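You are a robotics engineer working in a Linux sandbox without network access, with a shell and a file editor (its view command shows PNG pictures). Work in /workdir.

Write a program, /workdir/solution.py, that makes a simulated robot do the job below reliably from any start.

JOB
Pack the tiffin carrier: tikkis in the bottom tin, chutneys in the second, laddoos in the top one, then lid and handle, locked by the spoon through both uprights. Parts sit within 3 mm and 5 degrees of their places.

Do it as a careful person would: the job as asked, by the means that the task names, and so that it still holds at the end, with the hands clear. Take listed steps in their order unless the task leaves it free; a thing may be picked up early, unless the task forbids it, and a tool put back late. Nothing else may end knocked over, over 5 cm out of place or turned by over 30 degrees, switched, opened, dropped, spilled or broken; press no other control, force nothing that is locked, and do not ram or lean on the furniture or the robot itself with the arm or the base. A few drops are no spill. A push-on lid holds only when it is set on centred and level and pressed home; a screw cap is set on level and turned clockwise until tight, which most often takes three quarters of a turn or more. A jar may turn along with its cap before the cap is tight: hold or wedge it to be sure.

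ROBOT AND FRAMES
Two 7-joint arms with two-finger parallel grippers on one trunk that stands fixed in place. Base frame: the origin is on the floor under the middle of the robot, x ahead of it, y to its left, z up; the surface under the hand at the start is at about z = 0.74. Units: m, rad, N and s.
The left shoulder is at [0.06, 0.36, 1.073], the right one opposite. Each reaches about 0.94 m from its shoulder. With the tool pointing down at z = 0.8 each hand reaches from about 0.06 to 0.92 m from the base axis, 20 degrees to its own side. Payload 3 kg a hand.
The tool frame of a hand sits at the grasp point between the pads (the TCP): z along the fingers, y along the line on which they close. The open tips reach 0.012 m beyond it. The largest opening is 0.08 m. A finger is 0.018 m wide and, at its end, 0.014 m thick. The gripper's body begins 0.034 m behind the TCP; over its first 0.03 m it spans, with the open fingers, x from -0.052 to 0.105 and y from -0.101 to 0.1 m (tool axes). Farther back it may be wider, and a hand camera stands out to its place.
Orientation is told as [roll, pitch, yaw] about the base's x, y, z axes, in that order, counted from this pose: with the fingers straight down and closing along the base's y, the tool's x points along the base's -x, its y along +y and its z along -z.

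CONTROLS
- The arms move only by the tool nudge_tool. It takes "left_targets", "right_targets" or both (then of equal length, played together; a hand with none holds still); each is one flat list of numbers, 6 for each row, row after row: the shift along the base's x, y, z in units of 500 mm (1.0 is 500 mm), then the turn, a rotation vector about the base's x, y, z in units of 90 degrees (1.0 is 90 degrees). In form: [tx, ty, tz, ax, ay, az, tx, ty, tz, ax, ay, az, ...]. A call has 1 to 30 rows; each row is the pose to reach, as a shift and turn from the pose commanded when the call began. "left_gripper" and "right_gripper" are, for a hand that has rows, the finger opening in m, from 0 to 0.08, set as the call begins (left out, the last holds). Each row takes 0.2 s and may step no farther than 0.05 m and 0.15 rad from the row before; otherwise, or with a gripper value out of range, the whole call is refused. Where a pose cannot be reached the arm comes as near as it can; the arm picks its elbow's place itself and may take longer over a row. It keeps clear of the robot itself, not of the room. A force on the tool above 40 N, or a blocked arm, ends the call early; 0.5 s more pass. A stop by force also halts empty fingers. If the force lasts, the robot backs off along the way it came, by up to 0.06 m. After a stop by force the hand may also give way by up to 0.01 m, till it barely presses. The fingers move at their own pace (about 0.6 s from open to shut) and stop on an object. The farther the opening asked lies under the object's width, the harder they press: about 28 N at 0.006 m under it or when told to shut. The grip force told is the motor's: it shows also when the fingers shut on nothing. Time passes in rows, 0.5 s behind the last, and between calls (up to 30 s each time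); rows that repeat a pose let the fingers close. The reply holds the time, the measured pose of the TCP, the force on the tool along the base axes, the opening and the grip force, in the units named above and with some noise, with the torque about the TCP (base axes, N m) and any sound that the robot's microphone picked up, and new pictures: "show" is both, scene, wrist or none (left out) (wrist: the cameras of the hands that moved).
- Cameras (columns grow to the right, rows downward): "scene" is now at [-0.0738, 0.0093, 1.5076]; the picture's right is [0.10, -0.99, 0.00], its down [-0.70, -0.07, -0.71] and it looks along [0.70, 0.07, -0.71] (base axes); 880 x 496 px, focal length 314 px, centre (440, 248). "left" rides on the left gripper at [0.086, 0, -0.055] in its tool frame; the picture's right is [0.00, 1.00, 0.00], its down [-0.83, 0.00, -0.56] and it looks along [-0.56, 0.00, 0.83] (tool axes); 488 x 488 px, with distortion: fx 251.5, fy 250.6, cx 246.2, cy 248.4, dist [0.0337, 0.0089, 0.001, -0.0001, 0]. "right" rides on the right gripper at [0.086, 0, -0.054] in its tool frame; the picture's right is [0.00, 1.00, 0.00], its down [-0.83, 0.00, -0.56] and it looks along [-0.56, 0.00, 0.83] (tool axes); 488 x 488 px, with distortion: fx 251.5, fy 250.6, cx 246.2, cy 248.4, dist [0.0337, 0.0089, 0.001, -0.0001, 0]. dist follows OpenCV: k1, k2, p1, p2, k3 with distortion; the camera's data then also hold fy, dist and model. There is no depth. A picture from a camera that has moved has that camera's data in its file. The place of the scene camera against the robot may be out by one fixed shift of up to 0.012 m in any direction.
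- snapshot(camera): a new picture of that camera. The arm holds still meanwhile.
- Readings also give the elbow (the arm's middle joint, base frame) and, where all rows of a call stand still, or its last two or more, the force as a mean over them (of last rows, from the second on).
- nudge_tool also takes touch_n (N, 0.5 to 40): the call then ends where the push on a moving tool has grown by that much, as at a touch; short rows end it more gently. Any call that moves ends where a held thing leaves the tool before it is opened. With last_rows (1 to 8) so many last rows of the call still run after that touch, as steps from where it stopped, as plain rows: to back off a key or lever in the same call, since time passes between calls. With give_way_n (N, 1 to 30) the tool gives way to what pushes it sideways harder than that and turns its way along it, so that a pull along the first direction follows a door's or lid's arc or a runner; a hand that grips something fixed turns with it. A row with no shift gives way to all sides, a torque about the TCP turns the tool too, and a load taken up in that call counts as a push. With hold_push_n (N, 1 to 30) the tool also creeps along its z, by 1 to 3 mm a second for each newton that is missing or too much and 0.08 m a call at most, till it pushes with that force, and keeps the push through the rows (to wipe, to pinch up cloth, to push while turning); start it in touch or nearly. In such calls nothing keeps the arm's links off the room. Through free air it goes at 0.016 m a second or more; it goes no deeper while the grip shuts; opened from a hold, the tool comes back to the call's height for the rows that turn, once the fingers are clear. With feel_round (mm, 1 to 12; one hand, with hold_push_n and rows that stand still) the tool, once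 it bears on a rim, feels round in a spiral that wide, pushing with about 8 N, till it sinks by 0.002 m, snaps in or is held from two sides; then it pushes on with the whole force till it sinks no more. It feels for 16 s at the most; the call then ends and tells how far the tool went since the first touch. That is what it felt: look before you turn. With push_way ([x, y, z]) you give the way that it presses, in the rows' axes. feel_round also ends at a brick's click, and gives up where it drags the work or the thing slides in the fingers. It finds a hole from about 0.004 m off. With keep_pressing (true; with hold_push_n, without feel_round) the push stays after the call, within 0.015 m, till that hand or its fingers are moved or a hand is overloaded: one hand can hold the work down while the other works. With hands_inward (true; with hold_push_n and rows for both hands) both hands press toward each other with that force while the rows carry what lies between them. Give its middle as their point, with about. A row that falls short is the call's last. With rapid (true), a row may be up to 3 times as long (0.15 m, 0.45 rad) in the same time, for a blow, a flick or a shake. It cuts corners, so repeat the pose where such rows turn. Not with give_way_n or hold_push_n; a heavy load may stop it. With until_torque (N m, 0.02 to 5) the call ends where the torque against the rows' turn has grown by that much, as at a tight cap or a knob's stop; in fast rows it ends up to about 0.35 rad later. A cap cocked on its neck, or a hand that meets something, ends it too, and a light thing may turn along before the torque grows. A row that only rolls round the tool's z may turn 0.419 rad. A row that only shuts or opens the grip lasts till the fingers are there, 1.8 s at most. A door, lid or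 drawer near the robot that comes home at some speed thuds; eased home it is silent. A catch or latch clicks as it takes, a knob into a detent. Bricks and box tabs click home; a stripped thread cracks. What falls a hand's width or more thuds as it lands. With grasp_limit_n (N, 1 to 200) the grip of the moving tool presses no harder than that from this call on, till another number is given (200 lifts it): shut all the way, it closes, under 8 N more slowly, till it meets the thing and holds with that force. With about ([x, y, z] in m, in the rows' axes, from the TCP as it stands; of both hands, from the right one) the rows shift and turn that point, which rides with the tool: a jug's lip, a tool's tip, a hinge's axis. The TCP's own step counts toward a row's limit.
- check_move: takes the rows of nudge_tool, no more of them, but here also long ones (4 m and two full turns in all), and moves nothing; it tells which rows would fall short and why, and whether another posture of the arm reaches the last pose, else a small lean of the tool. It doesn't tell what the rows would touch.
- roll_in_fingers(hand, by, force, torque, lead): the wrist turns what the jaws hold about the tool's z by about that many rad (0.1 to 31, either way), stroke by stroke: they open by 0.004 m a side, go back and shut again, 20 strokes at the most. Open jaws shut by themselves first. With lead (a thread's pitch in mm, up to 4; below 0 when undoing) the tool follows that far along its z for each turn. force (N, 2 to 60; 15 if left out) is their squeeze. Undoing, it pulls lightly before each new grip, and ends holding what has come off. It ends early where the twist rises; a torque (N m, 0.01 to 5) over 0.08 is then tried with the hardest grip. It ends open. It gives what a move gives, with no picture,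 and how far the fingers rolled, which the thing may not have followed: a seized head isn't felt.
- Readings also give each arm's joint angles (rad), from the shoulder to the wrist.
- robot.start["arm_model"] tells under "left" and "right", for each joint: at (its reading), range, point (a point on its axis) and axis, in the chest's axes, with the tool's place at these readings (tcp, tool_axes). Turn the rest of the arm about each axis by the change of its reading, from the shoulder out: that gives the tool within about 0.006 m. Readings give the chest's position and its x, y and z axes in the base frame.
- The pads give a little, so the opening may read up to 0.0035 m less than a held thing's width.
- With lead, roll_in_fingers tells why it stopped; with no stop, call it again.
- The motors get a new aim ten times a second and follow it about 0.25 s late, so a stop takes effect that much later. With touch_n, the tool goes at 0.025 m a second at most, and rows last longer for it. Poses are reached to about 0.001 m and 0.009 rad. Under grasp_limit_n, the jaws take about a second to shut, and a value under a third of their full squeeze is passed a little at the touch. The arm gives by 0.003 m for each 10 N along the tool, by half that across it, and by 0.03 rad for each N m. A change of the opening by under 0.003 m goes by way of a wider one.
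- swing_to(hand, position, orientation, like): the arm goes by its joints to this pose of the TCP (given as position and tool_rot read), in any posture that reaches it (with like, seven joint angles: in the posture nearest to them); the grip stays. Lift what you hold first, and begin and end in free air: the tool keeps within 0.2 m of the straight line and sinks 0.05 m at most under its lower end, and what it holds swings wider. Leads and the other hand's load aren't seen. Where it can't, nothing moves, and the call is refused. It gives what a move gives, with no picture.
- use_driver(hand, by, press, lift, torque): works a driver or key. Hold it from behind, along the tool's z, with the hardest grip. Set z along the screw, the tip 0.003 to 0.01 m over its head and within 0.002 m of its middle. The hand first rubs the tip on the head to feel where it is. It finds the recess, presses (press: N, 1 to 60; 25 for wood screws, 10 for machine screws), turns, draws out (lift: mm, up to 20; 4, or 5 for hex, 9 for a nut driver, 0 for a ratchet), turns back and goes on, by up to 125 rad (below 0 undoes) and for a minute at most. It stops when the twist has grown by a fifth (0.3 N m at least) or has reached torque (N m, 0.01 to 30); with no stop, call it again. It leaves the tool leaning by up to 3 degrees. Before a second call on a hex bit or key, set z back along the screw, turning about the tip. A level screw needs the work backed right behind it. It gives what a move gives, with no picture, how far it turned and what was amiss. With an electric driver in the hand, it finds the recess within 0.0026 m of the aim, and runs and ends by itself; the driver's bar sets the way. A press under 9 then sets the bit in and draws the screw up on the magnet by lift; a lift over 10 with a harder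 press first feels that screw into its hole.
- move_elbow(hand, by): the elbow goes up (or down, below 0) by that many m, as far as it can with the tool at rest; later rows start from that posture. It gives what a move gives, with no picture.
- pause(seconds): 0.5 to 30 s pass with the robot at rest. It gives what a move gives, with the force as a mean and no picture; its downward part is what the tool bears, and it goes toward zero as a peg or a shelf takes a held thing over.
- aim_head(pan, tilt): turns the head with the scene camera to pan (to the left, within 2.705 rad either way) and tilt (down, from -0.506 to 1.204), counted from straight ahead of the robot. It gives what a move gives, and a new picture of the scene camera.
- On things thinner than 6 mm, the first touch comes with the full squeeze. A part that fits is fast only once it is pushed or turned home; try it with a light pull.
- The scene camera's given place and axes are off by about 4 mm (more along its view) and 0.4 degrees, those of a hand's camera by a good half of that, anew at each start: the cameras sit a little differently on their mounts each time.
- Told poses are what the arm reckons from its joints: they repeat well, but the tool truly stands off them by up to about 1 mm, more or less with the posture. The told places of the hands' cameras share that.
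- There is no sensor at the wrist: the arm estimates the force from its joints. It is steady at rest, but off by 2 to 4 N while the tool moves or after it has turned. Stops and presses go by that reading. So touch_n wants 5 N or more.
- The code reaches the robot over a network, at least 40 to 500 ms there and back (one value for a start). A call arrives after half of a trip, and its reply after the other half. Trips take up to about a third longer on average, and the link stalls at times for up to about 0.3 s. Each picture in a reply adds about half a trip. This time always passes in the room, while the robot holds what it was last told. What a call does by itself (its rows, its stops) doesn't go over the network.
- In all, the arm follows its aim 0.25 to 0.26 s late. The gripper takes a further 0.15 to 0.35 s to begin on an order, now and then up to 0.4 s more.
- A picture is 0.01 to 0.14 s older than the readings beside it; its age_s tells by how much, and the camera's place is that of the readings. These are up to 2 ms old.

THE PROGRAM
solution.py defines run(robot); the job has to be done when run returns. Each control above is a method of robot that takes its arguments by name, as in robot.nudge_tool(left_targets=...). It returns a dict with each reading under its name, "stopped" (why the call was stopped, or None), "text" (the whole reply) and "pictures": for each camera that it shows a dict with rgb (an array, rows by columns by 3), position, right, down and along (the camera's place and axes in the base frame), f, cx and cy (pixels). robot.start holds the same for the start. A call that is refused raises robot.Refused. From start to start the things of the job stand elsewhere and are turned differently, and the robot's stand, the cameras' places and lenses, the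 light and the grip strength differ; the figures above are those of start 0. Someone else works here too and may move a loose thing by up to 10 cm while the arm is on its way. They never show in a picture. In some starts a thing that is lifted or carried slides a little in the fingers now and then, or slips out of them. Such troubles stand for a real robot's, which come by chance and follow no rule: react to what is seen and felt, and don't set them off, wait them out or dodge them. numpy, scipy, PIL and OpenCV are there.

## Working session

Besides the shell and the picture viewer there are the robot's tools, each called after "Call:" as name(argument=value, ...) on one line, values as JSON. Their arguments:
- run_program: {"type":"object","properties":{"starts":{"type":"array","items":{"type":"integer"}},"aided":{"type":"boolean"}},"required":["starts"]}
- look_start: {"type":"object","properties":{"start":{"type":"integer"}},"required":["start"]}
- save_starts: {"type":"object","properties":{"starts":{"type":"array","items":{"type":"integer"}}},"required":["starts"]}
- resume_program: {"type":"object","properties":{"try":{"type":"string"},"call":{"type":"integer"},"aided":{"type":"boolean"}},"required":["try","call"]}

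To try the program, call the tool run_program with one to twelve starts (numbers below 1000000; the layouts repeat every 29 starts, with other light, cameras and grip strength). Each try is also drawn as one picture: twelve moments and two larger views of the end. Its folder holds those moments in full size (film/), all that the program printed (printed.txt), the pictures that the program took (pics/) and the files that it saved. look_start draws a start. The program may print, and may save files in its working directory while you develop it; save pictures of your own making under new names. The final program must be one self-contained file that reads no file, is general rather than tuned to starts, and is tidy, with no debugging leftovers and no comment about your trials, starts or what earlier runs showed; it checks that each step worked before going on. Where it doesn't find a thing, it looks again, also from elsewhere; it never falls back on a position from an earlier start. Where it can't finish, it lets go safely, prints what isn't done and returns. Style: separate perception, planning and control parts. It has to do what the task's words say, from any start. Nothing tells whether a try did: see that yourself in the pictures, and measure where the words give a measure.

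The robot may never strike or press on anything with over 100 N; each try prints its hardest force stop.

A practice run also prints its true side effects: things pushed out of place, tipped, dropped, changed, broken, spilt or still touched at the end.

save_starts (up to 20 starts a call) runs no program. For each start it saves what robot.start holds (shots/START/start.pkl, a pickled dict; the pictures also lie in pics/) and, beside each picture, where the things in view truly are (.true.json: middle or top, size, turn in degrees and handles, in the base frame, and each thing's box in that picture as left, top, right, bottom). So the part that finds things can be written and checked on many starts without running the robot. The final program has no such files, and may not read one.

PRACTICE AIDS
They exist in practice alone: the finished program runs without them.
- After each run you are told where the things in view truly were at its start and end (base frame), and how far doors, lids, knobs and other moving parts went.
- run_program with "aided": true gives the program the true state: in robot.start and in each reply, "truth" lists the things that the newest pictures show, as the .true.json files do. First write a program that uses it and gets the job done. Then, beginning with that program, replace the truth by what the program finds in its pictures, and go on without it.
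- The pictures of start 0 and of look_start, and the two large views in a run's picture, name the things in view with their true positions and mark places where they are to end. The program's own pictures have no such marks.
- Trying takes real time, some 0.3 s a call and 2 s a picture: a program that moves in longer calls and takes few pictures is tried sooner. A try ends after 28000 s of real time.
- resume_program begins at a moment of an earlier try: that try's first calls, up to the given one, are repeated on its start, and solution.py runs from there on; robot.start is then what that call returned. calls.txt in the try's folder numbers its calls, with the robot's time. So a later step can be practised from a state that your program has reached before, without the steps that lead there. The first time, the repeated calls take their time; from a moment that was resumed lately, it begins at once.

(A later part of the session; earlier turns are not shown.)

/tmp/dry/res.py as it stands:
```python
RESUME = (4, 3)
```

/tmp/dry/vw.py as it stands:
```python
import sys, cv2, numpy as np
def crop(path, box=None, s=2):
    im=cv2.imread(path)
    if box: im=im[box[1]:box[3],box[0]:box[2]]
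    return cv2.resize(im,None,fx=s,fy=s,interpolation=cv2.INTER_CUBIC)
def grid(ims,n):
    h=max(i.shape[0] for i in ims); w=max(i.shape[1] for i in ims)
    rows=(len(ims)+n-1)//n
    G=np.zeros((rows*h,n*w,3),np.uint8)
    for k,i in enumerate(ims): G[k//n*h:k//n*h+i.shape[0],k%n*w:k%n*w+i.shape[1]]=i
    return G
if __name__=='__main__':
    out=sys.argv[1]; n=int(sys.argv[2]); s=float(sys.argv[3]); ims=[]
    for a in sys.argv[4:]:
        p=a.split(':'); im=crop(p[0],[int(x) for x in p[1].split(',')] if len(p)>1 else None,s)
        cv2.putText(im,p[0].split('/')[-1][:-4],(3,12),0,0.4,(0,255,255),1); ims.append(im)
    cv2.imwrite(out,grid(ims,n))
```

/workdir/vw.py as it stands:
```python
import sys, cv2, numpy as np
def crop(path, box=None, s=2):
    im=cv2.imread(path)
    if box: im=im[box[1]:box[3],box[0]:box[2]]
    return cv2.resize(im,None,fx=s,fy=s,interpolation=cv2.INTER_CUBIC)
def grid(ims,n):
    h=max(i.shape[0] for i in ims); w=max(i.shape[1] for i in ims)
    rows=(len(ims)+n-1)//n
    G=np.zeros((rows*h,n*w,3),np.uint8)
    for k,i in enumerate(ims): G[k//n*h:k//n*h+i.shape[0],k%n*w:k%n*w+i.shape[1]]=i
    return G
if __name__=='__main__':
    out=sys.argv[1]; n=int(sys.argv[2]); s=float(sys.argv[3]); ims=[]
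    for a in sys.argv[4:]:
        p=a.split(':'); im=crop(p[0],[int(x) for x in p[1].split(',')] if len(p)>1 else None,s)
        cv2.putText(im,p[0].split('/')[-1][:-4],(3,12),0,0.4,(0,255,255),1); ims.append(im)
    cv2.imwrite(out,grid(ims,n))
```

```bash
cd /workdir && cat src/60_control.py src/70_job.py | tail -n +421
```

```text
    def stand_frame(self):
        """Moves the empty frame to where both arms reach it, with its uprights left and right."""
        scene = self.scene
        stand = Thing(FRAME, frame_stand(scene))
        self.make_room(stand)
        if stand.pose is not scene.frame.pose:
            require(self.move(scene.frame, [stand.pose]), "no hand can move the frame")
            scene.frame.pose = stand.pose
            self.make_room(stand)
        self.inspect()

    def make_room(self, stand):
        """Moves aside the food that would be under the carrier, or out of reach behind it."""
        for food in self.scene.loose:
            if food.shape.tint and is_hemmed_in(food, stand, self.scene.furnishings):
                self.park(food, stand)

    def stack_vessel(self, shape):
        """Lowers a tin, or the lid, between the uprights onto the stack."""
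        scene, level = self.scene, len(self.scene.stack)
        plans = {thing: plan_transfer(self.relief(thing), thing, [seat(scene.frame, level)],
                                      sides=("left", "right")) for thing in self.loose(shape)}
        vessel = scene.arrived() or min(plans, key=lambda thing: (
            plans[thing].cost - 1000 * max(0, thing.position[2] - MAT_Z - 0.003)
            if plans[thing] else np.inf))
        hold = self.take(vessel, plans[vessel])
        arm = hold.arm

        def over_seat(height, toward_middle=0.001):
            goal = spun(seat(scene.frame, level), hold.plan.goal_spin)
            off = [scene.frame, *scene.stack][-1].position[:2] - goal[:2, 3]
            goal[:2, 3] += unit(off) * max(0, norm(off) - toward_middle)
            return hold.tool_for(goal, height)

        clear = UPRIGHT_TOP - level * TIN_PITCH + 0.015
        self.travel(arm, over_seat(clear) @ make_pose(hold.in_hand[:3, 3] * (0, 1.7, 0)))
        self.refind_carrier(hold.look())
        arm.go(over_seat(clear))
        require(arm.feel(over_seat(0.011)) < 0.002, f"the {shape.name} caught on its way down")
        for toward_middle in (0.001, 0.0):
            hold.look()
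            arm.go(over_seat(0.009, toward_middle))
            if arm.feel(over_seat(-0.001, toward_middle)) < 0.0035:
                self.let_go(shifted(arm.aim, 0.10 * Z))
                return vessel
            arm.go(over_seat(0.011))
        raise Trouble(f"the {shape.name} does not go home")

    def centre_vessel(self):
        """Draws the top tin, or the lid, to the frame's middle if it sits off it."""
        scene = self.scene
        for _ in range(2):
            if (flat_distance(scene.stack[-1].pose, scene.frame.pose) > 0.0024
                    and self.slide(scene.stack[-1], scene.frame.pose)):
                self.inspect()

    # ---- the food

    def park(self, food, *keep_free):
        """Stands a piece of food upright in a free place, if a hand can."""
        arm = self.move(food, parking_places(self.scene, food, keep_free), most_drop=0.004)
        if not arm:
            return
        self.scene.lay_flat(food)
        views = [arm.look(), self.look_at(arm, food.position, 0.2, 45)]
        found = find_food(Overlay(views), {food.shape: 1}, MAT_Z, self.scene.blockers(food),
                          ~away_from([food], 0.02))
        require(found, f"the {food.shape.name} is not where it was put")
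        food.pose = found[0].pose
        self.scene.rest(food)

    def plan_packing(self, food):
        """The free places for a piece of food, in the top tin's own axes, and a way there."""
        places = food_places(self.scene, food)
        goals = [self.scene.tin_floor() @ place for place in places]
        grips = (GRIPS_IN_TIN if food in self.scene.packed else GRIPS)[food.shape]
        return places, plan_transfer(self.relief(food), food, goals, most_drop=0.032, grips=grips)

    def pack(self, food):
        """Puts a piece of food in a free one of its places in the top tin."""
        scene = self.scene
        places, plan = self.plan_packing(food)
        require(places, f"there is no room for the {food.shape.name} in the tin")
        if not plan or plan.cost > 13 or tilt_of(food.pose) > DEG:
            self.park(food)
            places, plan = self.plan_packing(food)
        hold = self.take(food, plan)
        arm, place = hold.arm, spun(places[plan.goal], plan.goal_spin)

        def way_in():
            goal = scene.tin_floor() @ place
            tool = hold.tool_for(goal)
            tool[2, 3] = max(tool[2, 3], (goal @ plan.grip.tool)[2, 3] + plan.raised + plan.drop)
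            gate = self.relief(food).gate(arm.side, tool, hand_points(plan.grip.release))
            return gate, shifted(tool, 0.03 * Z), shifted(tool, 0.0005 * Z)

        self.travel(arm, shifted(way_in()[0], 0.04 * Z), stay_above=True)
        above = arm.pose
        self.refind_carrier(hold.look())
        gate, over, tool = way_in()
        arm.go(gate, stride=0.025)
        require(arm.feel(over, tool) < 0.008, f"the {food.shape.name} met something in the tin")
        self.let_go(over, gate, make_pose((*gate[:2, 3], above[2, 3]), gate[:3, :3]))
        food.pose = scene.tin_floor() @ place
        if food in scene.loose:
            scene.loose.remove(food)
            scene.packed.append(food)
        view = arm.look()
        self.refind_carrier(view)
        self.refind(food, [view], LYING)

    def correct_food(self, tolerance):
        """Moves one piece that lies off its place in the tin. Tells whether it did."""
        for food in self.scene.packed * (self.corrections < MOST_CORRECTIONS):
            floor = self.scene.tin_floor()
            goal = min((floor @ place for place in food_places(self.scene, food)),
                       key=partial(flat_distance, food.pose), default=food.pose)
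            off = np.inf if tilt_of(food.pose) > DEG else flat_distance(goal, food.pose)
            if off > tolerance:
                self.corrections += 1
                if off < 0.008 and self.slide(food, goal, 10 if off < FAR_OFF else np.inf):
                    return True
                if off > FAR_OFF and self.plan_packing(food)[1]:
                    self.pack(food)
                    return True
        return False

    def fill_tin(self):
        """Packs the top tin until a close look finds all its food in place."""
        scene = self.scene
        while True:
            if self.correct_food(OFF):
                self.inspect()
            elif not scene.lacking():
                break
            else:
                while scene.lacking() and not self.correct_food(FAR_OFF):
                    self.pack(min(self.loose(scene.lacking()[0]), key=packing_order))
                self.inspect()
        self.filled, self.corrections = self.filled + 1, 0

    # ---- the handle and the spoon

    def fit_handle(self, shape):
        """Lowers the handle's slots over the tips of the uprights."""
        scene, handle = self.scene, self.loose(shape)[0]
        goal = seat(scene.frame, len(scene.stack))
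        hold = self.take(handle, plan_transfer(self.relief(handle), handle, [goal]))
        arm, tips = hold.arm, Thing(FRAME_TOP, scene.frame.pose)

        def over_tips(along, across, height):
            pose = tips.pose @ make_pose((along, across, UPRIGHT_TOP + height))
            return hold.tool_for(spun(pose, hold.plan.goal_spin))

        self.travel(arm, over_tips(0, 0.032, 0.012))
        views = []
        for across in (0.032, -0.032):
            arm.go(over_tips(0, across, 0.012), stride=0.02)
            views.append(hold.look())
            views[-1].blockers = [Thing(HANDLE, handle.pose)]
        require(follow(tips, views, scene.stack, spread_of(0.006, 0.001, 1e-4, 1e-4)),
                "the uprights are not where they were")
        home = SEAT_HEIGHTS[len(scene.stack)] - UPRIGHT_TOP
        for along in (0, 0.0013, -0.0013):
            arm.go(over_tips(along, 0, 0.006), stride=0.02)
            if arm.feel(over_tips(along, 0, home), touch=7, stride=0.0025) < 0.004:
                self.let_go()
                return handle
            arm.go(over_tips(along, 0, 0.006), stride=0.02)
            hold.look()
        raise Trouble("the handle does not go over the uprights")

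    def take_spoon(self, spoon):
        """Grips the spoon next to its bowl, after laying it on the rests if that is needed."""
        scene = self.scene
        nearly_home = seat(scene.frame, len(scene.stack)) @ make_pose(-0.03 * X)

        def plan():
            return plan_transfer(self.relief(spoon), spoon, [nearly_home], sides=("right",))

        if scene.arrived():
            return self.grip(spoon, plan())
        if not plan() and self.move(spoon, [spoon_place(scene)], grips=SPOON_MIDDLE_GRIPS):
            views = [self.look_at(self.call_on("right"), spoon.position, 0.2, angle, azimuths=AHEAD)
                     for angle in (70, 40)]
            self.refind(spoon, views, [0.006, 0.006, 0.003, 0.002, 0.05, 0.05])
        return self.take(spoon, plan())

    def thread_spoon(self, shape):
        """Threads the spoon through both uprights while the left hand's camera watches."""
        scene, spoon = self.scene, self.loose(shape)[0]
        tips, begun = Thing(FRAME_TOP, scene.frame.pose), bool(scene.arrived())
        hold = self.take_spoon(spoon)
        arm, left = hold.arm, self.rig.left

        def tip_at(along):
            return hold.tool_for(tips.pose @ make_pose((along - STEM_HALF) * X),
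                                 HOLE_Z - STEM_HEIGHT / 2)

        def measure(*views):
            """Measures the spoon against the holes. Gives how far the uprights have moved."""
            before = apply(tips.pose, HOLE_Z * Z)
            across, yaw = (0.01, 0.02) if len(views) > 1 else (2e-5, 1e-4)
            require(follow(tips, views, scene.stack, [0.01, across, 0.003, 1e-4, 1e-3, yaw]),
                    "the uprights are not where they were")
            hold.check(*views, blockers=[tips, *scene.stack])
            print("tip", (apply(inverse(tips.pose) @ spoon.pose, (STEM_HALF, 0, 0.0015 - HOLE_Z)) * 1e3).round(1), arm.reading("force"))  # DBG
            return norm(apply(tips.pose, HOLE_Z * Z) - before)

        def watch(distance, depression, aside, last):
            """A view from the left hand, clear of the right one on its way to a last pose."""
            way = [apply(blend(arm.aim, last, share), HAND_BODY) for share in np.linspace(0, 1, 5)]
            return self.look_at(left, apply(tips.pose, (-0.035, 0, HOLE_Z)), distance, depression,
                                azimuths=bearing(-tips.pose[:3, 1]) - np.array(aside) * DEG,
                                keep_from=np.vstack(way))

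        if begun:
            hold.way_back = [arm.aim]
            arm.feel(tip_at(min(scene.tip_of(spoon), UPRIGHT_X - 0.012)))
        else:
            self.travel(arm, tip_at(-UPRIGHT_X - 0.025))
            hold.way_back = [arm.aim]
        spoon.pose = arm.aim @ hold.in_hand
        measure(watch(0.24, 50, (25, 35, 45), arm.aim),
                watch(0.21, 17, (10, 20, 30), tip_at(UPRIGHT_X + 0.006)))
        for upright in (-UPRIGHT_X, UPRIGHT_X)[begun:]:
            for _ in range(4):
                arm.feel(tip_at(upright - 0.012), tip_at(upright - 0.006))
                measure(left.look(with_readings=True))
                arm.go(tip_at(upright - 0.005))
                short = arm.feel(tip_at(upright + 0.003))
                if measure(left.look(with_readings=True)) < 0.0015 and short < 0.0015:
                    break
            else:
                raise Trouble("the spoon does not go into the hole")
        arm.feel(tip_at(UPRIGHT_X + 0.006))
        self.let_go(shifted(arm.aim, 0.03 * Z))
        self.retire(left)
        return spoon

    def centre_spoon(self, spoon):
        """Pushes on an end of the spoon until its stem is centred in the frame."""
        scene, beyond, last = self.scene, 0.0, None
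        for pushes in range(6):
            lacking = STEM_HALF - scene.tip_of(spoon)
            if abs(lacking) < (0.0018 if pushes < 3 else 0.0025):
                return
            side, yaw, bowl = ("right", 0, BOWL_LENGTH) if lacking > 0 else ("left", np.pi, 0)
            beyond = beyond + min(abs(lacking), 0.002) if side == last else -0.0007
            along, last = beyond - STEM_HALF - bowl - FINGER_WIDTH / 2, side
            end = spun(seat(scene.frame, 5), yaw) @ make_pose((along, 0, 0.006), TOOL_DOWN)
            start = end @ make_pose((abs(lacking) + beyond + 0.008) * X)
            arm = self.call_on(side)
            self.travel(arm, start, 0.0)
            arm.feel(end)
            arm.go(start)
            self.inspect()
        raise Trouble("the spoon does not come to its place")

    # ---- the whole

    def add_part(self):
        """Brings the next part to the carrier, unless it is there already, and checks its seat."""
        scene = self.scene
        shape, part = STACK[len(scene.stack)], scene.arrived()
        if not (part and scene.is_seated(part)):
            if not part and scene.stack and scene.stack[-1].shape in (TIN, LID):
                self.centre_vessel()
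            steps = {HANDLE: self.fit_handle, SPOON: self.thread_spoon}
            part = steps.get(shape, self.stack_vessel)(shape)
            self.inspect()
            require(scene.is_seated(part), f"the {shape.name} is not seated")
        if shape is SPOON:
            self.centre_spoon(part)
        scene.loose.remove(part)
        scene.stack.append(part)
        scene.packed = []

    def carry_on(self, thorough):
        """Looks over the table and does what is left to do."""
        scene = self.scene
        self.survey(SURVEY + SIDE_SURVEY * thorough)
        if scene.stack or scene.arrived():
            self.inspect()
        else:
            self.stand_frame()
        while len(scene.stack) < len(STACK):
            if self.filled < len(scene.stack) <= len(MENU):
                self.fill_tin()
            self.add_part()

    def not_done(self):
        """The names of the things that are not yet in their places."""
        food = [shape for menu in MENU[self.filled:] for shape in menu for _ in menu[shape]]
        if self.filled < len(self.scene.stack) <= len(MENU):
            for piece in self.scene.packed:
                food.remove(piece.shape)
        return [shape.name for shape in food + STACK[len(self.scene.stack):]]

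    def work(self):
        """Carries on after each setback for as long as that brings the job forward."""
        setbacks, least_left = 0, len(self.not_done())
        while self.not_done() and setbacks < MOST_SETBACKS:
            try:
                self.carry_on(thorough=setbacks > 1)
            except (Trouble, ArithmeticError, LookupError, ValueError) as trouble:
                if not isinstance(trouble, Trouble): raise  # DBG
                print(f"Trouble: {trouble}")
                self.shunned += [arm.pose for arm in self.rig.arms.values()]
                if self.hold:
                    self.shunned.append(self.hold.tool_for(self.hold.origin))
                setbacks = 1 if len(self.not_done()) < least_left else setbacks + 1
                least_left = min(least_left, len(self.not_done()))
            finally:
                self.make_safe()


def run(robot):
    np.set_printoptions(suppress=True, linewidth=200)  # DBG
    job = Job(robot)
    globals().get("_prepare", id)(job)  # DBG
    job.work()
    left = job.not_done()
    print(f"Not done; not in place: {', '.join(left)}" if left else "The carrier is packed and locked.")
```

```bash
cd /workdir && cat tb.sh sm.sh pr.sh t40.py rec.py res.py; ./sm.sh 023 8 | tail -30
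```

```text
#!/bin/sh
n=$(printf %03d $1)
for d in /workdir/runs/${n}_start${2:-*}; do printf "%s: " $(basename $d); grep -E "Trouble|slide|Not done|Traceback" $d/printed.txt | sed -E 's/ chutney//; s/Trouble: //; s/  */ /g' | cut -c1-110 | tr '\n' '|'; echo; done
#!/bin/sh
# summary of a run: takes, troubles, slides
n=$(printf %03d $1)
for d in /workdir/runs/${n}_start${2:-*}; do echo "== $(basename $d)"; grep -E "take |Trouble|slide|Not done|Traceback|feel" $d/printed.txt | sed -E 's/ chutney//; s/take ([a-z]{3})[a-z]* (.)[a-z]* cost ([0-9.]*) lean ([0-9]*) raised [0-9.]* drop ([0-9]*)\.[0-9]*/\1 \2 c\3 l\4 d\5/; s/ d0$//; s/ l0$//; s/(feel \[[^]]*\]).*/\1/; s/  */ /g' | tr '\n' '|'; echo; done
#!/bin/sh
# pr.sh run/start [from] [to]
n=$(printf %03d ${1%/*}); s=${1#*/}; [ "$s" = "$1" ] && s='*'
for f in /workdir/runs/${n}_start$s/printed.txt; do echo "== $f"; awk -F'[][]' -v a=${2:-0} -v b=${3:-99999} '$2>=a && $2<=b && $2!="" || $0 ~ /^[^[ ]/ || $0 ~ /^  File/' $f | grep -v '\] scene' | cut -c1-${W:-170}; done
from t30 import *
R=Run('21/1'); V=[R.view(*s) for s in R.shots if 68<s[0]<=90][:10]; print([v.k for v in V])
S=true_scene(R,67); S.find_all(V)
G=food_grips(TIKKI, 0.003, 0.009, (11, 14, 17, 20, 30), (0, 0.003))
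rng=np.random.default_rng(0)
for p in [(10,-21),(0,0),(35,0),(0,35),(0,-35),(-20,-30),(28,20),(-28,20)]:
    f=Thing(TIKKI,S.tin_floor()@make_pose((p[0]/1e3,p[1]/1e3,.0085))); S.packed=[f]; o=[]
    for g in (None,G):
        pl=plan_transfer(Relief(S.besides(f)),f,[S.tin_floor()@q for q in food_places(S,f)],0.032,grips=g); o.append(pl and (pl.side,round(pl.cost,1).item(),round(pl.raised*1e3),round(pl.drop*1e3),round(pl.grip.opening,3)))
    print(p,o)


# ---- development recorder
import pickle as _pickle
_run = run
class _Rec:
    def __init__(s, robot):
        s._r = robot; s.Refused = robot.Refused; s.start = robot.start
        if len(s.start.get("pictures") or {}) < 3:
            s.start = robot.nudge_tool(left_targets=[0] * 6, right_targets=[0] * 6, show="wrist")
        s.log = [("start", {}, s._strip(s.start))]
    def _strip(s, rep):
        rep = dict(rep)
        rep["pictures"] = {c: {k: v for k, v in p.items() if k != "rgb"} for c, p in (rep.get("pictures") or {}).items()}
        return rep
    def __getattr__(s, name):
        f = getattr(s._r, name)
        def g(**kw):
            try:
                rep = f(**kw)
            except s._r.Refused as e:
                s.log.append((name, kw, {"refused": str(e)})); raise
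            s.log.append((name, kw, s._strip(rep))); return rep
        return g
def run(robot):
    import builtins
    r = _Rec(robot)
    globals()["print"] = lambda *a, **k: builtins.print(f"[{len(r.log)-1}]", *a, **k)
    try:
        _run(r)
    except Exception:
        builtins.print(__import__("traceback").format_exc())
    finally:
        _pickle.dump(r.log, open("log.pkl", "wb"))
        builtins.print(" " * 2200)
def _prepare(job):
    """dev: when resuming, set the stack from the truth"""
    r = job.rig.robot
    if r.start["clock"] < 1: return
    import os, json
    level, filled = RESUME
    job.scene.frame = Thing(FRAME, level_pose((0.6, 0.1, TABLE_Z), 90 * DEG))
    job.scene.stack = [Thing(STACK[k], seat(job.scene.frame, k)) for k in range(level)]
    job.filled = filled
    for arm in job.rig.arms.values():
        if arm.opening < 0.01: arm.fingers(0.012)
        if arm.aim[2, 3] < 0.96: arm.go(shifted(arm.aim, (0.96 - arm.aim[2, 3]) * Z))
    for arm in job.rig.arms.values():
        arm.go(rest_poses([])[arm.side], opening=0.08); arm.straighten()
RESUME = (1, 0)
== 019_start8
grep: /workdir/runs/019_start8/printed.txt: No such file or directory
```

```bash
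cd /workdir && ./sm.sh 23 8 | tail -30; grep scene runs/023_start8/printed.txt | tail -3 | cut -c1-900; cat t30.py dev.py
```

```text
== 023_start8
[16] fra r c0.6|[26] feel [ 0.1 -0.1 3.8 -0.6 0.1 6. ]|[39] tin l c0.1|[63] tik r c0.0|[68] Trouble: the tikki is not in the fingers|[94] tik l c10.0 l11 d13|[110] tik r c1.0 l17|[125] Trouble: no hand can bring the tikki to its place|[149] tik l c12.3 l11 d13|[167] tik l c10.6 l14 d7|[183] tik l c11.1 l20 d5|[205] tin l c0.1|[219] feel [-0.5 -0.7 1.1 -3.6 -2.9 -5.3]|[229] min l c5.2 l16 d7|[244] tam l c10.7 l16 d7|[266] tin l c0.1|[290] lad r c4.1 l27 d2|[308] lad l c3.7 l18|[324] lad l c5.2 l18|[333] Trouble: the left arm was stopped in row 15 (left hand): the held thing left the tool; the commanded pose is now the measured one|[361] lad l c5.2 l18|[375] Trouble: no hand can bring the laddoo to its place|[399] Trouble: no hand can bring the laddoo to its place|[435] Trouble: no hand can bring the laddoo to its place|[471] Trouble: no hand can bring the laddoo to its place|[507] Trouble: no hand can bring the laddoo to its place|[544] Trouble: no hand can bring the laddoo to its place|[581] Trouble: no hand can bring the laddoo to its place|[582] Not done; not in place: laddoo, lid, handle, spoon|
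[499] scene [('frame', [0.641, 0.204, 0.74], 0), ('tin', [0.64, 0.204, 0.743], 0), ('tin', [0.641, 0.203, 0.785], 0), ('tin', [0.642, 0.204, 0.827], 0), ('laddoo', [0.619, 0.227, 0.847], 0), ('laddoo', [0.665, 0.228, 0.847], 0), ('laddoo', [0.619, 0.181, 0.847], 0), ('lid', [0.79, 0.601, 0.752], 0), ('laddoo', [0.607, 0.091, 0.77], 66), ('handle', [0.75, -0.104, 0.764], 0), ('spoon', [0.825, -0.08, 0.763], 1), ('mat', [0.697, 0.497, 0.74], 0), ('mat', [0.713, -0.06, 0.74], 0), ('card', [0.99, 0.21, 0.74], 0)]
[536] scene [('frame', [0.641, 0.204, 0.74], 0), ('tin', [0.64, 0.204, 0.743], 0), ('tin', [0.641, 0.203, 0.785], 0), ('tin', [0.642, 0.204, 0.827], 0), ('laddoo', [0.619, 0.227, 0.847], 0), ('laddoo', [0.665, 0.229, 0.847], 0), ('laddoo', [0.619, 0.182, 0.847], 0), ('lid', [0.79, 0.6, 0.752], 0), ('laddoo', [0.607, 0.091, 0.77], 104), ('handle', [0.75, -0.104, 0.764], 0), ('spoon', [0.825, -0.08, 0.764], 1), ('mat', [0.697, 0.497, 0.74], 0), ('mat', [0.713, -0.06, 0.74], 0), ('card', [0.99, 0.21, 0.74], 0)]
[573] scene [('frame', [0.641, 0.204, 0.74], 0), ('tin', [0.64, 0.204, 0.743], 0), ('tin', [0.641, 0.203, 0.785], 0), ('tin', [0.642, 0.204, 0.827], 0), ('laddoo', [0.619, 0.227, 0.847], 0), ('laddoo', [0.665, 0.228, 0.847], 0), ('laddoo', [0.619, 0.182, 0.847], 0), ('lid', [0.79, 0.601, 0.752], 0), ('laddoo', [0.607, 0.091, 0.77], 102), ('handle', [0.75, -0.104, 0.764], 0), ('spoon', [0.825, -0.08, 0.764], 1), ('mat', [0.697, 0.497, 0.74], 0), ('mat', [0.713, -0.06, 0.74], 0), ('card', [0.99, 0.21, 0.74], 0)]
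"""frame fits at all inspections vs truth"""
from dev import *
import sys,re
lib.print=lambda *a:0
KIND={'tiffin tin':(TIN,.024),'shallow tiffin lid':(LID,.009),'carrying handle':(HANDLE,.023)}
def true_scene(R,k):
    T=[]
    for kk in range(k,-1,-1):
        T=R.log[kk][2].get('truth') or []
        if any(t['name']=='tiffin frame' for t in T): break
    f=[t for t in T if t['name']=='tiffin frame'][0]; S=Scene(); yaw=f['yaw']%180
    S.frame=Thing(FRAME,level_pose((*f['centre'][:2],.74),yaw*DEG))
    near=[t for t in T if norm(np.subtract(t['centre'],f['centre'])[:2])<0.008 and t['name'] in KIND]
    S.stack=sorted([Thing(KIND[t['name']][0],level_pose(t['centre']-KIND[t['name']][1]*Z,t['yaw']*DEG)) for t in near],key=lambda t:t.position[2])
    return S
def inspections(r):
    R=Run(r)
    for k,n in re.findall(r'\[(\d+)\] follow frame .* (\d+)\n',open(R.dir+'/printed.txt').read()):
        k=int(k); sh=[s for s in R.shots if s[0]<=k][-3:]
        if int(n)<400 or len({s[1] for s in sh})>1 or k-sh[0][0]>9: continue
        V=[R.view(*s) for s in sh]
        yield k,V,true_scene(R,k)
if __name__=='__main__':
  for r in sys.argv[1:]:
    for k,V,S in inspections(r):
        B=S.stack; P=S.frame.pose; out=[]
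        rng=np.random.default_rng(0)
        for i in range(7):
            d=np.r_[rng.uniform(-4,4,2)*1e-3,0,0,0,rng.uniform(-.04,.04)]*(i>0)
            f=Thing(FRAME,stepped(P,d)); follow(f,V,B,STANDING_FLAT); s=fit_edges(FRAME.edges,f.pose,V,STANDING_FLAT,(1.5,),B).support
            e=step_between(P,f.pose)*1e3; out.append(f"{e[0]:.0f},{e[1]:.0f},{e[5]:.0f} {s:.2f}".replace(' 0.',' .'))
        print(r,k,V[0].side[0],len(B),' | '.join(out),flush=True)
from lib import *
import lib, json, glob, pickle, os, time
from vw import grid
np.set_printoptions(precision=4,suppress=True,linewidth=160)
def pic(path):
    j=json.load(open(path[:-4]+'.json')); j['rgb']=cv2.imread(path)[...,::-1]; return j
def startd(s): return pickle.load(open(f'shots/{s}/start.pkl','rb'))
def tool_of(d,c): return make_pose(d[c+'_position'],Rotation.from_euler('xyz',d[c+'_tool_rot']).as_matrix()@TOOL_DOWN)
def oldview(name,opening=0.0799,cal=True):
    if not name.endswith('.png'):
        r,n=name.split('/'); name=glob.glob(f'runs/{r}_*/pics/{n}*.png')[0]
    side=name[:-4].split('_')[-1]; d=startd(1)
    mount=inverse(tool_of(d,side))@View(d['pictures'][side]).told
    v=View(pic(name),None,opening); v.tool=v.told@inverse(mount); v.side=side
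    if cal: v.correct(pickle.load(open('delta1.pkl','rb'))[side])
    return v
def draw(v,edges_list,s=2,box=None,pad=15):
    im=cv2.resize(v.rgb[...,::-1],None,fx=s,fy=s,interpolation=cv2.INTER_CUBIC); allp=[]
    for k,e in enumerate(edges_list):
        if len(e)==0: continue
        uv=v.project(e[:,:3]); allp.append(uv)
        for u in uv: cv2.circle(im,tuple(np.round(((u+0.5)*s-0.5)*4).astype(int)),3,[(0,0,255),(0,255,0),(255,0,255),(255,255,0),(0,255,255)][k%5],-1,cv2.LINE_AA,2)
    if box=='auto' and allp:
        p=np.vstack(allp); lo=np.clip(p.min(0)-pad,0,v.size-10); hi=np.clip(p.max(0)+pad,10,v.size); box=[*lo,*hi]
    if box is not None and box!='auto':
        b=(np.array(box)*s).astype(int); im=im[b[1]:b[3],b[0]:b[2]]
    return np.ascontiguousarray(im)

def rundir(r):
    if os.path.isdir(str(r)): return r
    n,s=str(r).split('/') if '/' in str(r) else (str(r),'*')
    return sorted(glob.glob(f'runs/{int(n):03d}_start{s}'))[0]
class Run:
    def __init__(s,r,cal=True,ncal=6):
        s.dir=rundir(r); s.log=pickle.load(open(s.dir+'/log.pkl','rb')); s.shots={}; rd={}
        files={c:sorted(glob.glob(f'{s.dir}/pics/*_{c}.png'),key=lambda p:int(os.path.basename(p).split('_')[0])) for c in('left','right','scene')}
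        s.readings=[]; s.mount={}
        for c in files: files[c]=files[c][max(0,len(files[c])-sum(c in (e[2].get('pictures') or {}) for e in s.log)):]
        for k,(name,kw,rep) in enumerate(s.log):
            rd={**rd,**rep}; s.readings.append(rd)
            for c,p in (rep.get('pictures') or {}).items():
                f=files[c].pop(0) if files[c] else None
                if c!='scene':
                    told=camera_pose(p)
                    if k==0: s.mount[c]=inverse(tool_of(rd,c))@told
                    s.shots[k,c]=(f,p,told@inverse(s.mount[c]),rd[c+'_width'])
        s.err={'left':np.zeros(6),'right':np.zeros(6)}
        if cal:
            f=s.dir+'/mount.pkl'
            if not os.path.exists(f): pickle.dump({c:calibrate_mount([s.view(*k) for k in s.shots if k[1]==c][:ncal]) for c in s.err},open(f,'wb'))
            s.err=pickle.load(open(f,'rb'))
    def view(s,k,c=None):
        c=c or [b for a,b in s.shots if a==k][0]
        f,p,tool,w=s.shots[k,c]; sh=(s.readings[k][c+'_position']-tool[:3,3])*(k>15); v=View({**p,'position':p['position']+sh,'rgb':cv2.imread(f)[...,::-1]},shifted(tool,sh),w); v.side=c; v.k=k; v.file=f; v.correct(s.err[c]); return v
    def views(s,last=10**9): return [s.view(*k) for k in s.shots if k[0]<=last]
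    def truth(s,last=10**9):
        out=[]
        for name,kw,rep in s.log[:last+1]:
            for t in rep.get('truth') or []:
                if not any(o['name']==t['name'] and norm(np.array(o['centre'])-t['centre'])<0.012 for o in out): out.append(t)
        return out
SURVEYS=[0,2,5,10,11,13,17,18,21,25]
def ortho(v,z,x=(0.45,1.05),y=(-0.55,0.8),res=0.002,img=None):
    gx,gy=np.meshgrid(np.arange(x[1],x[0],-res),np.arange(y[1],y[0],-res),indexing='ij')
    P=np.dstack([gx,gy,np.full(gx.shape,z)]); px=v.project(P)
    return v.sample(v.rgb if img is None else img,px), v.sample(v.free,px)>250
def calls(R,a,b,side=None):
    for k in range(a,min(b+1,len(R.log))):
        n,kw,rep=R.log[k]; rd=R.readings[k]
        s=side or ('left' if 'left_targets' in kw or kw.get('camera')=='left' else 'right')
        print(k,n[:5],s[0],*[f"{a.split('_')[-1 if 'grip' in a or 'targ' in a else 0][:5]}={(round(b,4) if isinstance(b,float) else b) if 'targets' not in a else len(b)//6}" for a,b in kw.items() if a!='camera'],rd[s+'_position'],rd[s+'_tool_rot'],'w',rd[s+'_width'],rd[s+'_finger_force'],'F',rd[s+'_force'],(rep.get('stopped') or rep.get('refused') or '')[:80],rep.get('sound') or '')
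```

```bash
cd /workdir && cat src/40_find.py
```

```text
# ============================================================================
# Perception: finding the things
# ============================================================================

CELL, MAP_ORIGIN, MAP_SIZE = 0.002, np.array([0.36, -0.66]), (400, 768)
MAP_POINTS = np.dstack([MAP_ORIGIN + CELL * np.dstack(np.indices(MAP_SIZE)), np.zeros(MAP_SIZE)])
UPRIGHT = [np.eye(3)]
TUMBLED = UPRIGHT + [turn(tilt * DEG * heading(way)) for tilt in (11, 22, 33, 44)
                     for way in ticks(0, 2 * np.pi, 12 / tilt)[1:]]


def cells_of(points, finer=1):
    """Index of the table map's cell under each point; the map's border stands for beyond."""
    return tuple(((points[..., k] - MAP_ORIGIN[k]) * (finer / CELL) + 0.5).astype(int)
                 .clip(0, finer * MAP_SIZE[k] - 1) for k in (0, 1))


def peaks(scores, count, apart):
    """The highest cells of a table map that lie apart, each with its place and score."""
    scores = scores.astype(np.float32)
    for _ in range(count):
        cell = np.unravel_index(scores.argmax(), MAP_SIZE)
        yield cell, MAP_ORIGIN + CELL * np.array(cell), scores[cell]
        cv2.circle(scores, (int(cell[1]), int(cell[0])), round(apart / CELL), -1e9, -1)


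class Overlay:
    """Several views laid over one another on level planes, to search the whole table."""

    def __init__(self, views, explained=()):
        """The edges of the explained things are left out of the search."""
        self.views, self._spectra = views, {}
        self.edges = [view.edge_rays([visible_edges(thing.shape.edges, thing.pose, view)
                                      for thing in explained]) for view in views]

    def spectrum(self, z):
        """Fourier transform of the views' edges on a plane, as doubled-angle complex numbers."""
        if z not in self._spectra:
            field, voters = np.zeros(MAP_SIZE, np.complex64), np.zeros(MAP_SIZE, np.float32)
            for view, (strength, rays) in zip(self.views, self.edges):
                if view.eye[2] > z + 0.05:
                    a, b = view.eye + rays * ((z - view.eye[2]) / rays[..., 2:])
                    way = (b - a) @ [1, 1j, 0]
                    np.add.at(field, cells_of((a + b) / 2), strength * (way / abs(way)) ** 2
                              * np.minimum(abs(way) / CELL, 1))
                    shown = view.shows(MAP_POINTS[4::8, 4::8] + z * Z)
                    voters += np.kron(shown, np.ones((8, 8), bool))
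            field[[0, -1]] = field[:, [0, -1]] = 0
            field = ndimage.gaussian_filter(field, 0.9) / (voters + 1.5)
            self._spectra[z] = fft.fft2(field)
        return self._spectra[z]

    def search(self, shape, heights, turns=UPRIGHT, count=4, where=True):
        """Poses, of the given heights and turns, at which a shape's edges are best borne out."""
        best, choice = np.zeros(MAP_SIZE), np.zeros((*MAP_SIZE, 2), int)
        for which, rotation in enumerate(turns):
            edges = moved_edges(make_pose(rotation=rotation), shape.edges((50 * Z - X) @ rotation))
            edges = edges[np.abs(edges[:, 5]) < 0.5]
            layers, stencils = np.rint(edges[:, 2] / 0.003).astype(int), {}
            for layer in set(layers):
                part, stencil = edges[layers == layer], np.zeros(MAP_SIZE, np.complex64)
                np.add.at(stencil, tuple(np.rint(part[:, :2] / CELL).astype(int).T),
                          (part[:, 3:5] @ [1, 1j]) ** 2)
                stencils[layer] = fft.fft2(stencil).conj()
            for k, z in enumerate(heights):
                scores = fft.ifft2(sum(self.spectrum(round(z + 0.003 * layer, 3)) * stencil
                                       for layer, stencil in stencils.items())).real
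                choice[scores > best] = k, which
                best = np.maximum(best, scores)
        return [make_pose((*place, heights[choice[cell][0]]), turns[choice[cell][1]])
                for cell, place, _ in peaks(best * where, count, 0.06)]

    def patches(self, tint, z, count, where):
        """Middles of the patches that have a colour in many of the views that show them."""
        votes, voters = np.zeros(MAP_SIZE), np.zeros(MAP_SIZE)
        for view in self.views:
            pixels = cv2.resize(view.project(MAP_POINTS[2::5, 1::3] + z * Z), MAP_SIZE[::-1])
            free = view.sample(view.free, pixels) / 255
            votes += free * view.sample(view.tinted(tint).mask, pixels) / 255
            voters += free
        solid = (votes > 0.3 * np.maximum(voters, 2)).astype(np.uint8)
        depth = cv2.GaussianBlur(cv2.distanceTransform(solid, cv2.DIST_L2, 5), (0, 0), 1) * CELL
        return [np.array([*place, z]) for _, place, size in peaks(depth * where, count, 0.028)
                if size > 0.007]


def spread_of(shift=0.01, height=0.005, tilt=0.1, yaw=0.2):
    return [shift, shift, height, tilt, tilt, yaw]


FLAT = spread_of(height=1e-5, tilt=1e-5)
STANDING = spread_of(height=0.0005, tilt=0.01, yaw=0.05)
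STANDING_FLAT = spread_of(height=0.0004, tilt=0.002, yaw=0.05)
LYING = spread_of(height=0.0002, tilt=0.001, yaw=0.001)


def away_from(things, distance):
    """Mask of the table map's cells that are at least that far from the things."""
    places = MAP_POINTS[..., :2]
    return np.all([norm(places - thing.position[:2]) > distance for thing in things], 0)


def nearest_views(views, point, count, blockers=()):
    showing = [view for view in views if view.shows(point[None], blockers)[0]]
    return sorted(showing, key=lambda view: norm(view.eye - point))[:count]


def best_fit(shape, poses, views, spread, blockers=()):
    """The best of the fits that begin at the given poses."""
    views = [view.tinted(shape.tint) for view in views]
    fits = [fit_edges(shape.edges, pose, views, spread, blockers=blockers) for pose in poses]
    return max(fits, key=Fit.merit)


def leanings(pose, angle, count=6):
    """The pose, and the pose leaning by an angle to all sides."""
    return [pose] + [stepped(pose, np.r_[0, 0, 0, angle * heading(2 * np.pi * k / count)])
                     for k in range(count)]


def pick_apart(found, counts, apart, least):
    """Turns the best (shape, fit) pairs into things: so many of a shape, none in another's place."""
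    things = []
    for shape, fit in sorted(found, key=lambda pair: -pair[1].support):
        if (fit.support > least and fit.count > 30
                and sum(thing.shape is shape for thing in things) < counts[shape]
                and all(norm(thing.position - fit.pose[:3, 3]) > apart for thing in things)):
            things.append(Thing(shape, fit.pose))
            things[-1].fit = fit  # DBG
    return things


def seat(frame, level):
    """Where a part of the stack belongs in the frame."""
    return frame.pose @ make_pose(SEAT_HEIGHTS[level] * Z)


def fit_vessel(shape, pose, views, blockers=()):
    """A tin or the lid near a pose, upright or leaning."""
    grid = pose_grid(pose, x=(0.009, 0.003), y=(0.009, 0.003), z=(0.012, 0.004),
                     rx=(10 * DEG, 5 * DEG), ry=(10 * DEG, 5 * DEG))
    starts = distinct(rank_poses(shape.edges, grid, views, most=60), 3, 0.006)
    return best_fit(shape, [pose, *starts], views, spread_of(), blockers)


def find_frame(overlay, stack, last):
    """The frame's pose, known by its uprights and by the vessels that are stacked in it."""
    vessels = list(zip([part.shape for part in stack if part.shape in (TIN, LID)], SEAT_HEIGHTS))
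    shape, height = [(FRAME, 0.0), *vessels][-1]
    found = []
    for pose in overlay.search(shape, [TABLE_Z + height], count=3) + ([last.pose] if last else []):
        views = nearest_views(overlay.views, pose[:3, 3], 8)
        start = level_pose((*pose[:2, 3], TABLE_Z), 90 * DEG)
        hidden = [Thing(vessel, shifted(start, z * Z)) for vessel, z in vessels]
        start = rank_poses(UPRIGHTS, pose_grid(start, rz=(90 * DEG, 1.5 * DEG)), views)[0]
        frame = best_fit(FRAME, [start], views, FLAT, hidden)
        posts = fit_edges(UPRIGHTS, frame.pose, views, FLAT, (2,), hidden)
        if posts.support > 0.3:
            found.append((posts.support * frame.support, frame.pose))
    print("frames", [(round(s, 2), p[:2, 3].round(3).tolist()) for s, p in found])  # DBG
    return max(found, key=lambda entry: entry[0], default=(0, None))[1]


def find_vessels(overlay, counts, known, heights, turns=UPRIGHT, where=True):
    """The tins and the lid that stand about at one of the heights."""
    found = []
    for shape in filter(counts.get, counts):
        for pose in overlay.search(shape, heights, turns, 2 + counts[shape], where):
            fit = fit_vessel(shape, pose, nearest_views(overlay.views, pose[:3, 3], 6), known)
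            if (min(heights) - 0.004 < fit.pose[2, 3] < max(heights) + 0.008
                    and all(norm(thing.position - fit.pose[:3, 3]) > 0.012
                            for thing in known if thing.shape is not FRAME)):
                found.append((shape, fit))
    return pick_apart(found, counts, 0.1, 0.4)


def find_furnishings(overlay, known):
    """The two mats, and the card that stands behind them."""
    things, yaws = [], [turn(yaw * DEG * Z) for yaw in range(-30, 31)]
    ahead = MAP_POINTS[..., 0]
    for _ in MATS:
        poses = overlay.search(MATS[0], [TABLE_Z], yaws, 6,
                               away_from(things, 0.35) & (ahead > 0.6) & (ahead < 0.9))
        found = [(shape, best_fit(shape, [pose @ make_pose(y * Y) for pose in poses for y in ys],
                                  overlay.views, FLAT, known))
                 for shape, ys in zip(MATS, [(0,), (-0.01, 0.01)])]
        things += pick_apart(found, dict.fromkeys(MATS, 1), 1.0, 0.35)
    poses = [rank_poses(CARD.edges, pose_grid(pose, x=(0.009, 0.003), y=(0.15, 0.003)), overlay.views)[0]
             for pose in overlay.search(CARD, [TABLE_Z], yaws, 4, ahead > 0.89)]
    return things + pick_apart([(CARD, best_fit(CARD, poses, overlay.views, FLAT, known))],
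                               {CARD: 1}, 0, 0.3)


def find_tool(overlay, shape, known):
    """The handle or the spoon, on the rests or else lying lower."""
    turns = [turn(yaw * DEG * Z) for yaw in np.arange(0, 360 if shape is SPOON else 180, 1.5)]
    spread = [0.01, 0.01, 0.005, 0.002 if shape is SPOON else 0.1, 0.05, 0.2]
    for heights in ([REST_Z], [TABLE_Z, TABLE_Z + 0.006, MAT_Z, MAT_Z + 0.006]):
        fits = [best_fit(shape, pose_grid(pose, ry=(3 * DEG, 3 * DEG))[1:],
                         nearest_views(overlay.views, pose[:3, 3], 6), spread, known)
                for pose in overlay.search(shape, heights, turns, 6)]
        if found := pick_apart([(shape, fit) for fit in fits], {shape: 1}, 0, 0.6):
            return found
    return []


def find_food(overlay, counts, z, known, where):
    """Pieces of food that rest at about that height, within a mask of the table map."""
    found = []
    for tint in dict.fromkeys(shape.tint for shape in counts):
        shapes = [shape for shape in counts if shape.tint == tint]
        above = 0.009 if tint == "orange" else 0.023
        for place in overlay.patches(tint, z + above, 6 * len(shapes), where):
            views = nearest_views(overlay.views, place, 5, known)
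            for shape in shapes:
                tinted = [view.tinted(tint) for view in views]
                grid = pose_grid(level_pose((*place[:2], z + shape.height / 2)),
                                 x=(0.012, 0.003), y=(0.012, 0.003), z=(0.015, 0.003))
                start = rank_poses(shape.edges, grid, tinted, 2.0, known, 30)[0]
                fit = best_fit(shape, leanings(start, (65 if shape is LADDOO else 25) * DEG),
                               views, spread_of(tilt=0.3, yaw=1e-3), known)
                if abs(fit.pose[2, 3] - start[2, 3]) < 0.012:
                    found.append((shape, fit))
    return pick_apart(found, counts, 0.022, 0.45)


def follow(thing, views, blockers, spread, shaded=False):
    """Finds a thing again near where it was. Tells whether it is there."""
    shape, faint = thing.shape, thing.shape is FRAME_TOP
    views, model = [view.tinted(shape.tint) for view in views], shape.far_edges if shaded else shape.edges
    grid = pose_grid(thing.pose, x=(spread[0], 0.0015), y=(spread[1], 0.0015),
                     rz=(spread[5] * (shape.name == "frame"), 0.015))
    starts = distinct(rank_poses(model, grid, views, blockers=blockers), 3 if faint else 1, 0.002)
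    fit = max((fit_edges(model, start, views, spread, blockers=blockers)
               for start in [thing.pose, *starts]),
              key=lambda fit: fit.merit() - 20 * faint * flat_distance(fit.pose, thing.pose))
    print("follow", thing.shape.name, (step_between(thing.pose, fit.pose) * 1e3).round(1), round(fit.support, 2), fit.count)  # DBG
    if fit.support < (0.28 if faint else 0.4) or fit.count < 12:
        return False
    thing.pose = fit.pose
    return True


def fit_in_hand(shape, in_hand, tool, views, blockers=()):
    """Where a held thing is in the tool frame, or None if the views don't show it there."""
    back, views = inverse(in_hand), [view.tinted(shape.tint) for view in views]
    if shape.tint:
        spread = [2e-5, 2e-4, 5e-4, 1e-3, 1e-3, 1e-3]
        grid = [shifted(tool, -sag * Z) for sag in [0, *ticks(-0.004, 0.012, 0.001)]]
    elif shape is SPOON:
        spread = [2e-3, 2e-3, 2e-3, 0.002, 0.05, 0.01] if len(views) > 1 else [1e-3, 2e-5, 1e-3, 1e-3, 0.05, 1e-4]
        grid = pose_grid(tool, x=(0.003, 0.003), z=(0.004, 0.001), ry=(12 * DEG, 0.5 * DEG))
    else:
        spread = [2e-3, 1e-4, 2e-3, 0.03, 0.05, 0.002]
        grid = pose_grid(tool, x=(0.004, 0.002), z=(0.006, 0.002), rx=(7.5 * DEG, 1.5 * DEG),
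                         ry=(9 * DEG, 1.5 * DEG))

    def model(eye):
        return moved_edges(in_hand, shape.edges(apply(back, eye)))

    starts = distinct(rank_poses(model, grid, views, 2.0, blockers, 70), 3, 0.003)
    fits = [fit_edges(model, start, views, spread, blockers=blockers) for start in [tool, *starts]]
    fit = max(fits, key=lambda fit: fit.support + 0.15 * (fit is fits[0])
              - 15 * norm(step_between(tool, fit.pose)[:3]))
    print("in hand", shape.name, (step_between(np.eye(4), inverse(tool) @ fit.pose) * 1e3).round(1), round(fit.support, 2), fit.count)  # DBG
    return inverse(tool) @ fit.pose @ in_hand if fit.support > 0.25 else None


def find_on_stack(scene, views):
    """The next part of the stack if it lies on the carrier, however far it has gone home."""
    level, blockers = len(scene.stack), [scene.frame, *scene.stack]
    shape, home = STACK[level], seat(scene.frame, level)

    def best_of(grid, spread):
        starts = distinct(rank_poses(shape.edges, grid, views, blockers=blockers), 5, 0.003)
        return best_fit(shape, starts, views, spread, blockers)

    if shape is SPOON:
        hole = make_pose(-UPRIGHT_X * X)
        slants = pose_grid(home @ hole @ make_pose(rotation=turn(-5 * DEG * Y)),
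                           ry=(6 * DEG, DEG), rz=(4 * DEG, DEG)) @ inverse(hole)
        depths = pose_grid(make_pose(-0.05 * X), x=(0.05, 0.002))
        fit = max(best_of(pose_grid(home, x=(0.02, 0.001), y=(0.003, 0.0015)),
                          [0.01, 0.001, 0.001, 0.002, 0.002, 0.002]),
                  best_of(np.vstack([slant @ depths for slant in slants]),
                          [0.01, 0.01, 0.005, 0.002, 0.05, 0.05]), key=Fit.merit)
    else:
        fit = best_of(pose_grid(shifted(home, 0.01 * Z), z=(0.012, 0.002), rx=(12 * DEG, 3 * DEG),
                                ry=(10 * DEG, 2 * DEG)), spread_of(tilt=0.05, yaw=0.05))
    print("on stack", shape.name, (step_between(np.eye(4), inverse(home) @ fit.pose) * 1e3).round(1), round(fit.support, 2), fit.count)  # DBG
    return pick_apart([(shape, fit)] * int(fit.pose[2, 3] > home[2, 3] - 0.004), {shape: 1}, 0, 0.5)


def levelled(pose, z=None):
    position = pose[:3, 3] if z is None else (*pose[:2, 3], z)
    return make_pose(position, turn_onto(pose[:3, 2], Z) @ pose[:3, :3])


class Scene:
    """Everything on the table: the carrier as far as it is built, and what lies about."""

    def __init__(self):
        self.frame = None
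        self.stack = []  # the parts that are known to sit in the frame
        self.packed = []  # the food in the top tin
        self.loose, self.furnishings = [], []

    def find_all(self, views):
        """Finds the carrier and the loose things anew. Tells whether the frame was seen."""
        overlay, level = Overlay(views), len(self.stack)
        pose = find_frame(overlay, self.stack, self.frame)
        if pose is None:
            return False
        self.frame = self.frame or Thing(FRAME, pose)
        self.move_carrier(pose)
        self.loose = find_on_stack(self, nearest_views(views, seat(self.frame, level)[:3, 3], 6))
        self.loose += find_vessels(overlay, self.missing(TIN, LID), self.blockers(),
                                   ticks(TABLE_Z, MAT_Z, 0.007), where=away_from([self.frame], 0.1))
        if len(self.furnishings) <= len(MATS):
            self.furnishings = []
            self.furnishings = find_furnishings(overlay, self.things)
        if any(self.missing(TIN, LID).values()):
            heights = TABLE_Z + np.arange(0.006, max(0.07, SEAT_HEIGHTS[level] + 0.04), 0.009)
            self.loose += find_vessels(Overlay(views, self.things), self.missing(TIN, LID),
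                                       self.blockers(), heights, TUMBLED)
        blockers = self.blockers()
        wanted = {shape: len(places) for menu in MENU[max(0, level - 1):]
                  for shape, places in menu.items()}
        self.loose += find_food(overlay, wanted, MAT_Z, blockers, away_from(self.stack, TIN_RADIUS))
        for shape, count in self.missing(HANDLE, SPOON).items():
            self.loose += find_tool(overlay, shape, blockers) if count else []
        for thing in self.loose:
            self.rest(thing)
        return True

    def find_uprights(self, views, top):
        """Measures the frame beside its topmost part, just measured. Tells whether it is there."""
        tips, top_pose = Thing(FRAME_TOP, self.frame.pose.copy()), top.pose
        if flat_distance(tips.pose, top_pose) < 0.008:
            tips.pose[:2, 3] = top_pose[:2, 3]
        if found := follow(tips, views, self.blockers(self.frame), STANDING_FLAT):
            self.move_carrier(levelled(tips.pose, TABLE_Z))
            top.pose = top_pose
        return found

    def count_packed(self, overlay):
        """Finds the food in the top tin."""
        tin, floor = self.stack[-1], self.tin_floor()[2, 3]
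        wanted = {shape: len(places) for shape, places in self.menu().items()}
        self.packed = find_food(overlay, wanted, floor + 0.006, [self.frame, tin],
                                ~away_from([tin], TIN_RADIUS))
        for food in self.packed:
            flat = Thing(food.shape, level_pose((*food.position[:2], floor + food.shape.height / 2)))
            if (food.position[2] < flat.position[2] + 0.009
                    and follow(flat, overlay.views, [self.frame, tin], FLAT, shaded=True)):
                food.pose = flat.pose
        print("packed", [(f.shape.name, (apply(inverse(self.tin_floor()), f.position) * 1e3).round(1).tolist(), round(tilt_of(f.pose) / DEG)) for f in self.packed])  # DBG

    def move_carrier(self, pose):
        """Gives the frame a new pose; what it holds goes along."""
        change = pose @ inverse(self.frame.pose)
        for thing in self.stack + self.packed:
            thing.pose = change @ thing.pose
        self.frame.pose = pose

    @property
    def things(self):
        carrier = [self.frame, *self.stack, *self.packed] if self.frame else []
        return carrier + self.loose + self.furnishings

    def besides(self, *left_out):
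        return [thing for thing in self.things if thing not in left_out]

    def loose_ones(self, *shapes):
        return [thing for thing in self.loose if thing.shape in shapes]

    def missing(self, *shapes):
        """How many parts of each shape have not been found."""
        found = [thing.shape for thing in self.things]
        return {shape: STACK.count(shape) - found.count(shape) for shape in shapes}

    def blockers(self, thing=None):
        """What may hide a thing from a camera."""
        return [other for other in self.besides(thing) if other.shape not in MATS and (
            thing is None or flat_distance(thing.pose, other.pose) < 0.17)]

    def floor_z(self, points):
        """The height of the table or the mat under points."""
        points = np.asarray(points) * (1, 1, 0) + (TABLE_Z + 0.001) * Z
        covered = np.zeros(points.shape[:-1], bool)
        for mat in self.furnishings:
            if mat.shape in MATS:
                covered |= mat.hides(100 * Z, points)
        return np.where(covered, MAT_Z, TABLE_Z)

    def lay_flat(self, food):
        food.pose = levelled(food.pose, self.floor_z(food.position) + food.shape.height / 2)

    def rest(self, thing):
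        """Levels a thing's pose where the thing must be lying flat on what is under it."""
        shape = thing.shape
        if shape.tint:
            floors = self.floor_z(thing.position + revolved([(0, 0), (shape.radius - 0.003, 0)]))
            if (floors[0] == floors.max()
                    and abs(thing.position[2] - floors[0] - shape.height / 2) < 0.005
                    and tilt_of(thing.pose) < (40 if shape is LADDOO else 24) * DEG):
                self.lay_flat(thing)
        elif tilt_of(thing.pose) < 3 * DEG and shape is not SPOON:
            z = min((TABLE_Z, MAT_Z, REST_Z), key=lambda z: abs(z - thing.position[2]))
            thing.pose = levelled(thing.pose, z if abs(z - thing.position[2]) < 0.003 else None)

    def menu(self):
        return MENU[len(self.stack) - 1]

    def lacking(self):
        """The kinds of food of which the top tin has too few."""
        packed = [food.shape for food in self.packed]
        return [shape for shape, places in self.menu().items() if packed.count(shape) < len(places)]

    def tin_floor(self):
        """The pose of the top tin's floor, with the frame's axes."""
        floor = seat(self.frame, len(self.stack) - 1) @ make_pose(TIN_FLOOR * Z)
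        floor[:2, 3] = self.stack[-1].position[:2]
        return floor

    def arrived(self):
        """The next part of the stack if it lies on the carrier, else None."""
        return next((part for part in self.loose_ones(STACK[len(self.stack)])
                     if flat_distance(part.pose, self.frame.pose) < 0.1
                     and part.position[2] > seat(self.frame, len(self.stack))[2, 3] - 0.02), None)

    def tip_of(self, spoon):
        """How far the spoon's tip lies beyond the frame's middle."""
        return apply(inverse(self.frame.pose) @ spoon.pose, STEM_HALF * X)[0]

    def is_seated(self, part):
        """Whether the next part has gone down on the stack, or the spoon through both holes."""
        off = apply(inverse(seat(self.frame, len(self.stack))), part.position)
        print("seated?", part.shape.name, (off * 1e3).round(1), round(tilt_of(part.pose) / DEG, 1))  # DBG
        if part.shape is SPOON:
            return self.tip_of(part) > UPRIGHT_X + 0.002 and norm(off[1:]) < 0.004
        most_tilt = (4 if part.shape is HANDLE else 1.6) * DEG
        return norm(off[:2]) < 0.005 and off[2] < 0.0025 and tilt_of(part.pose) < most_tilt
```

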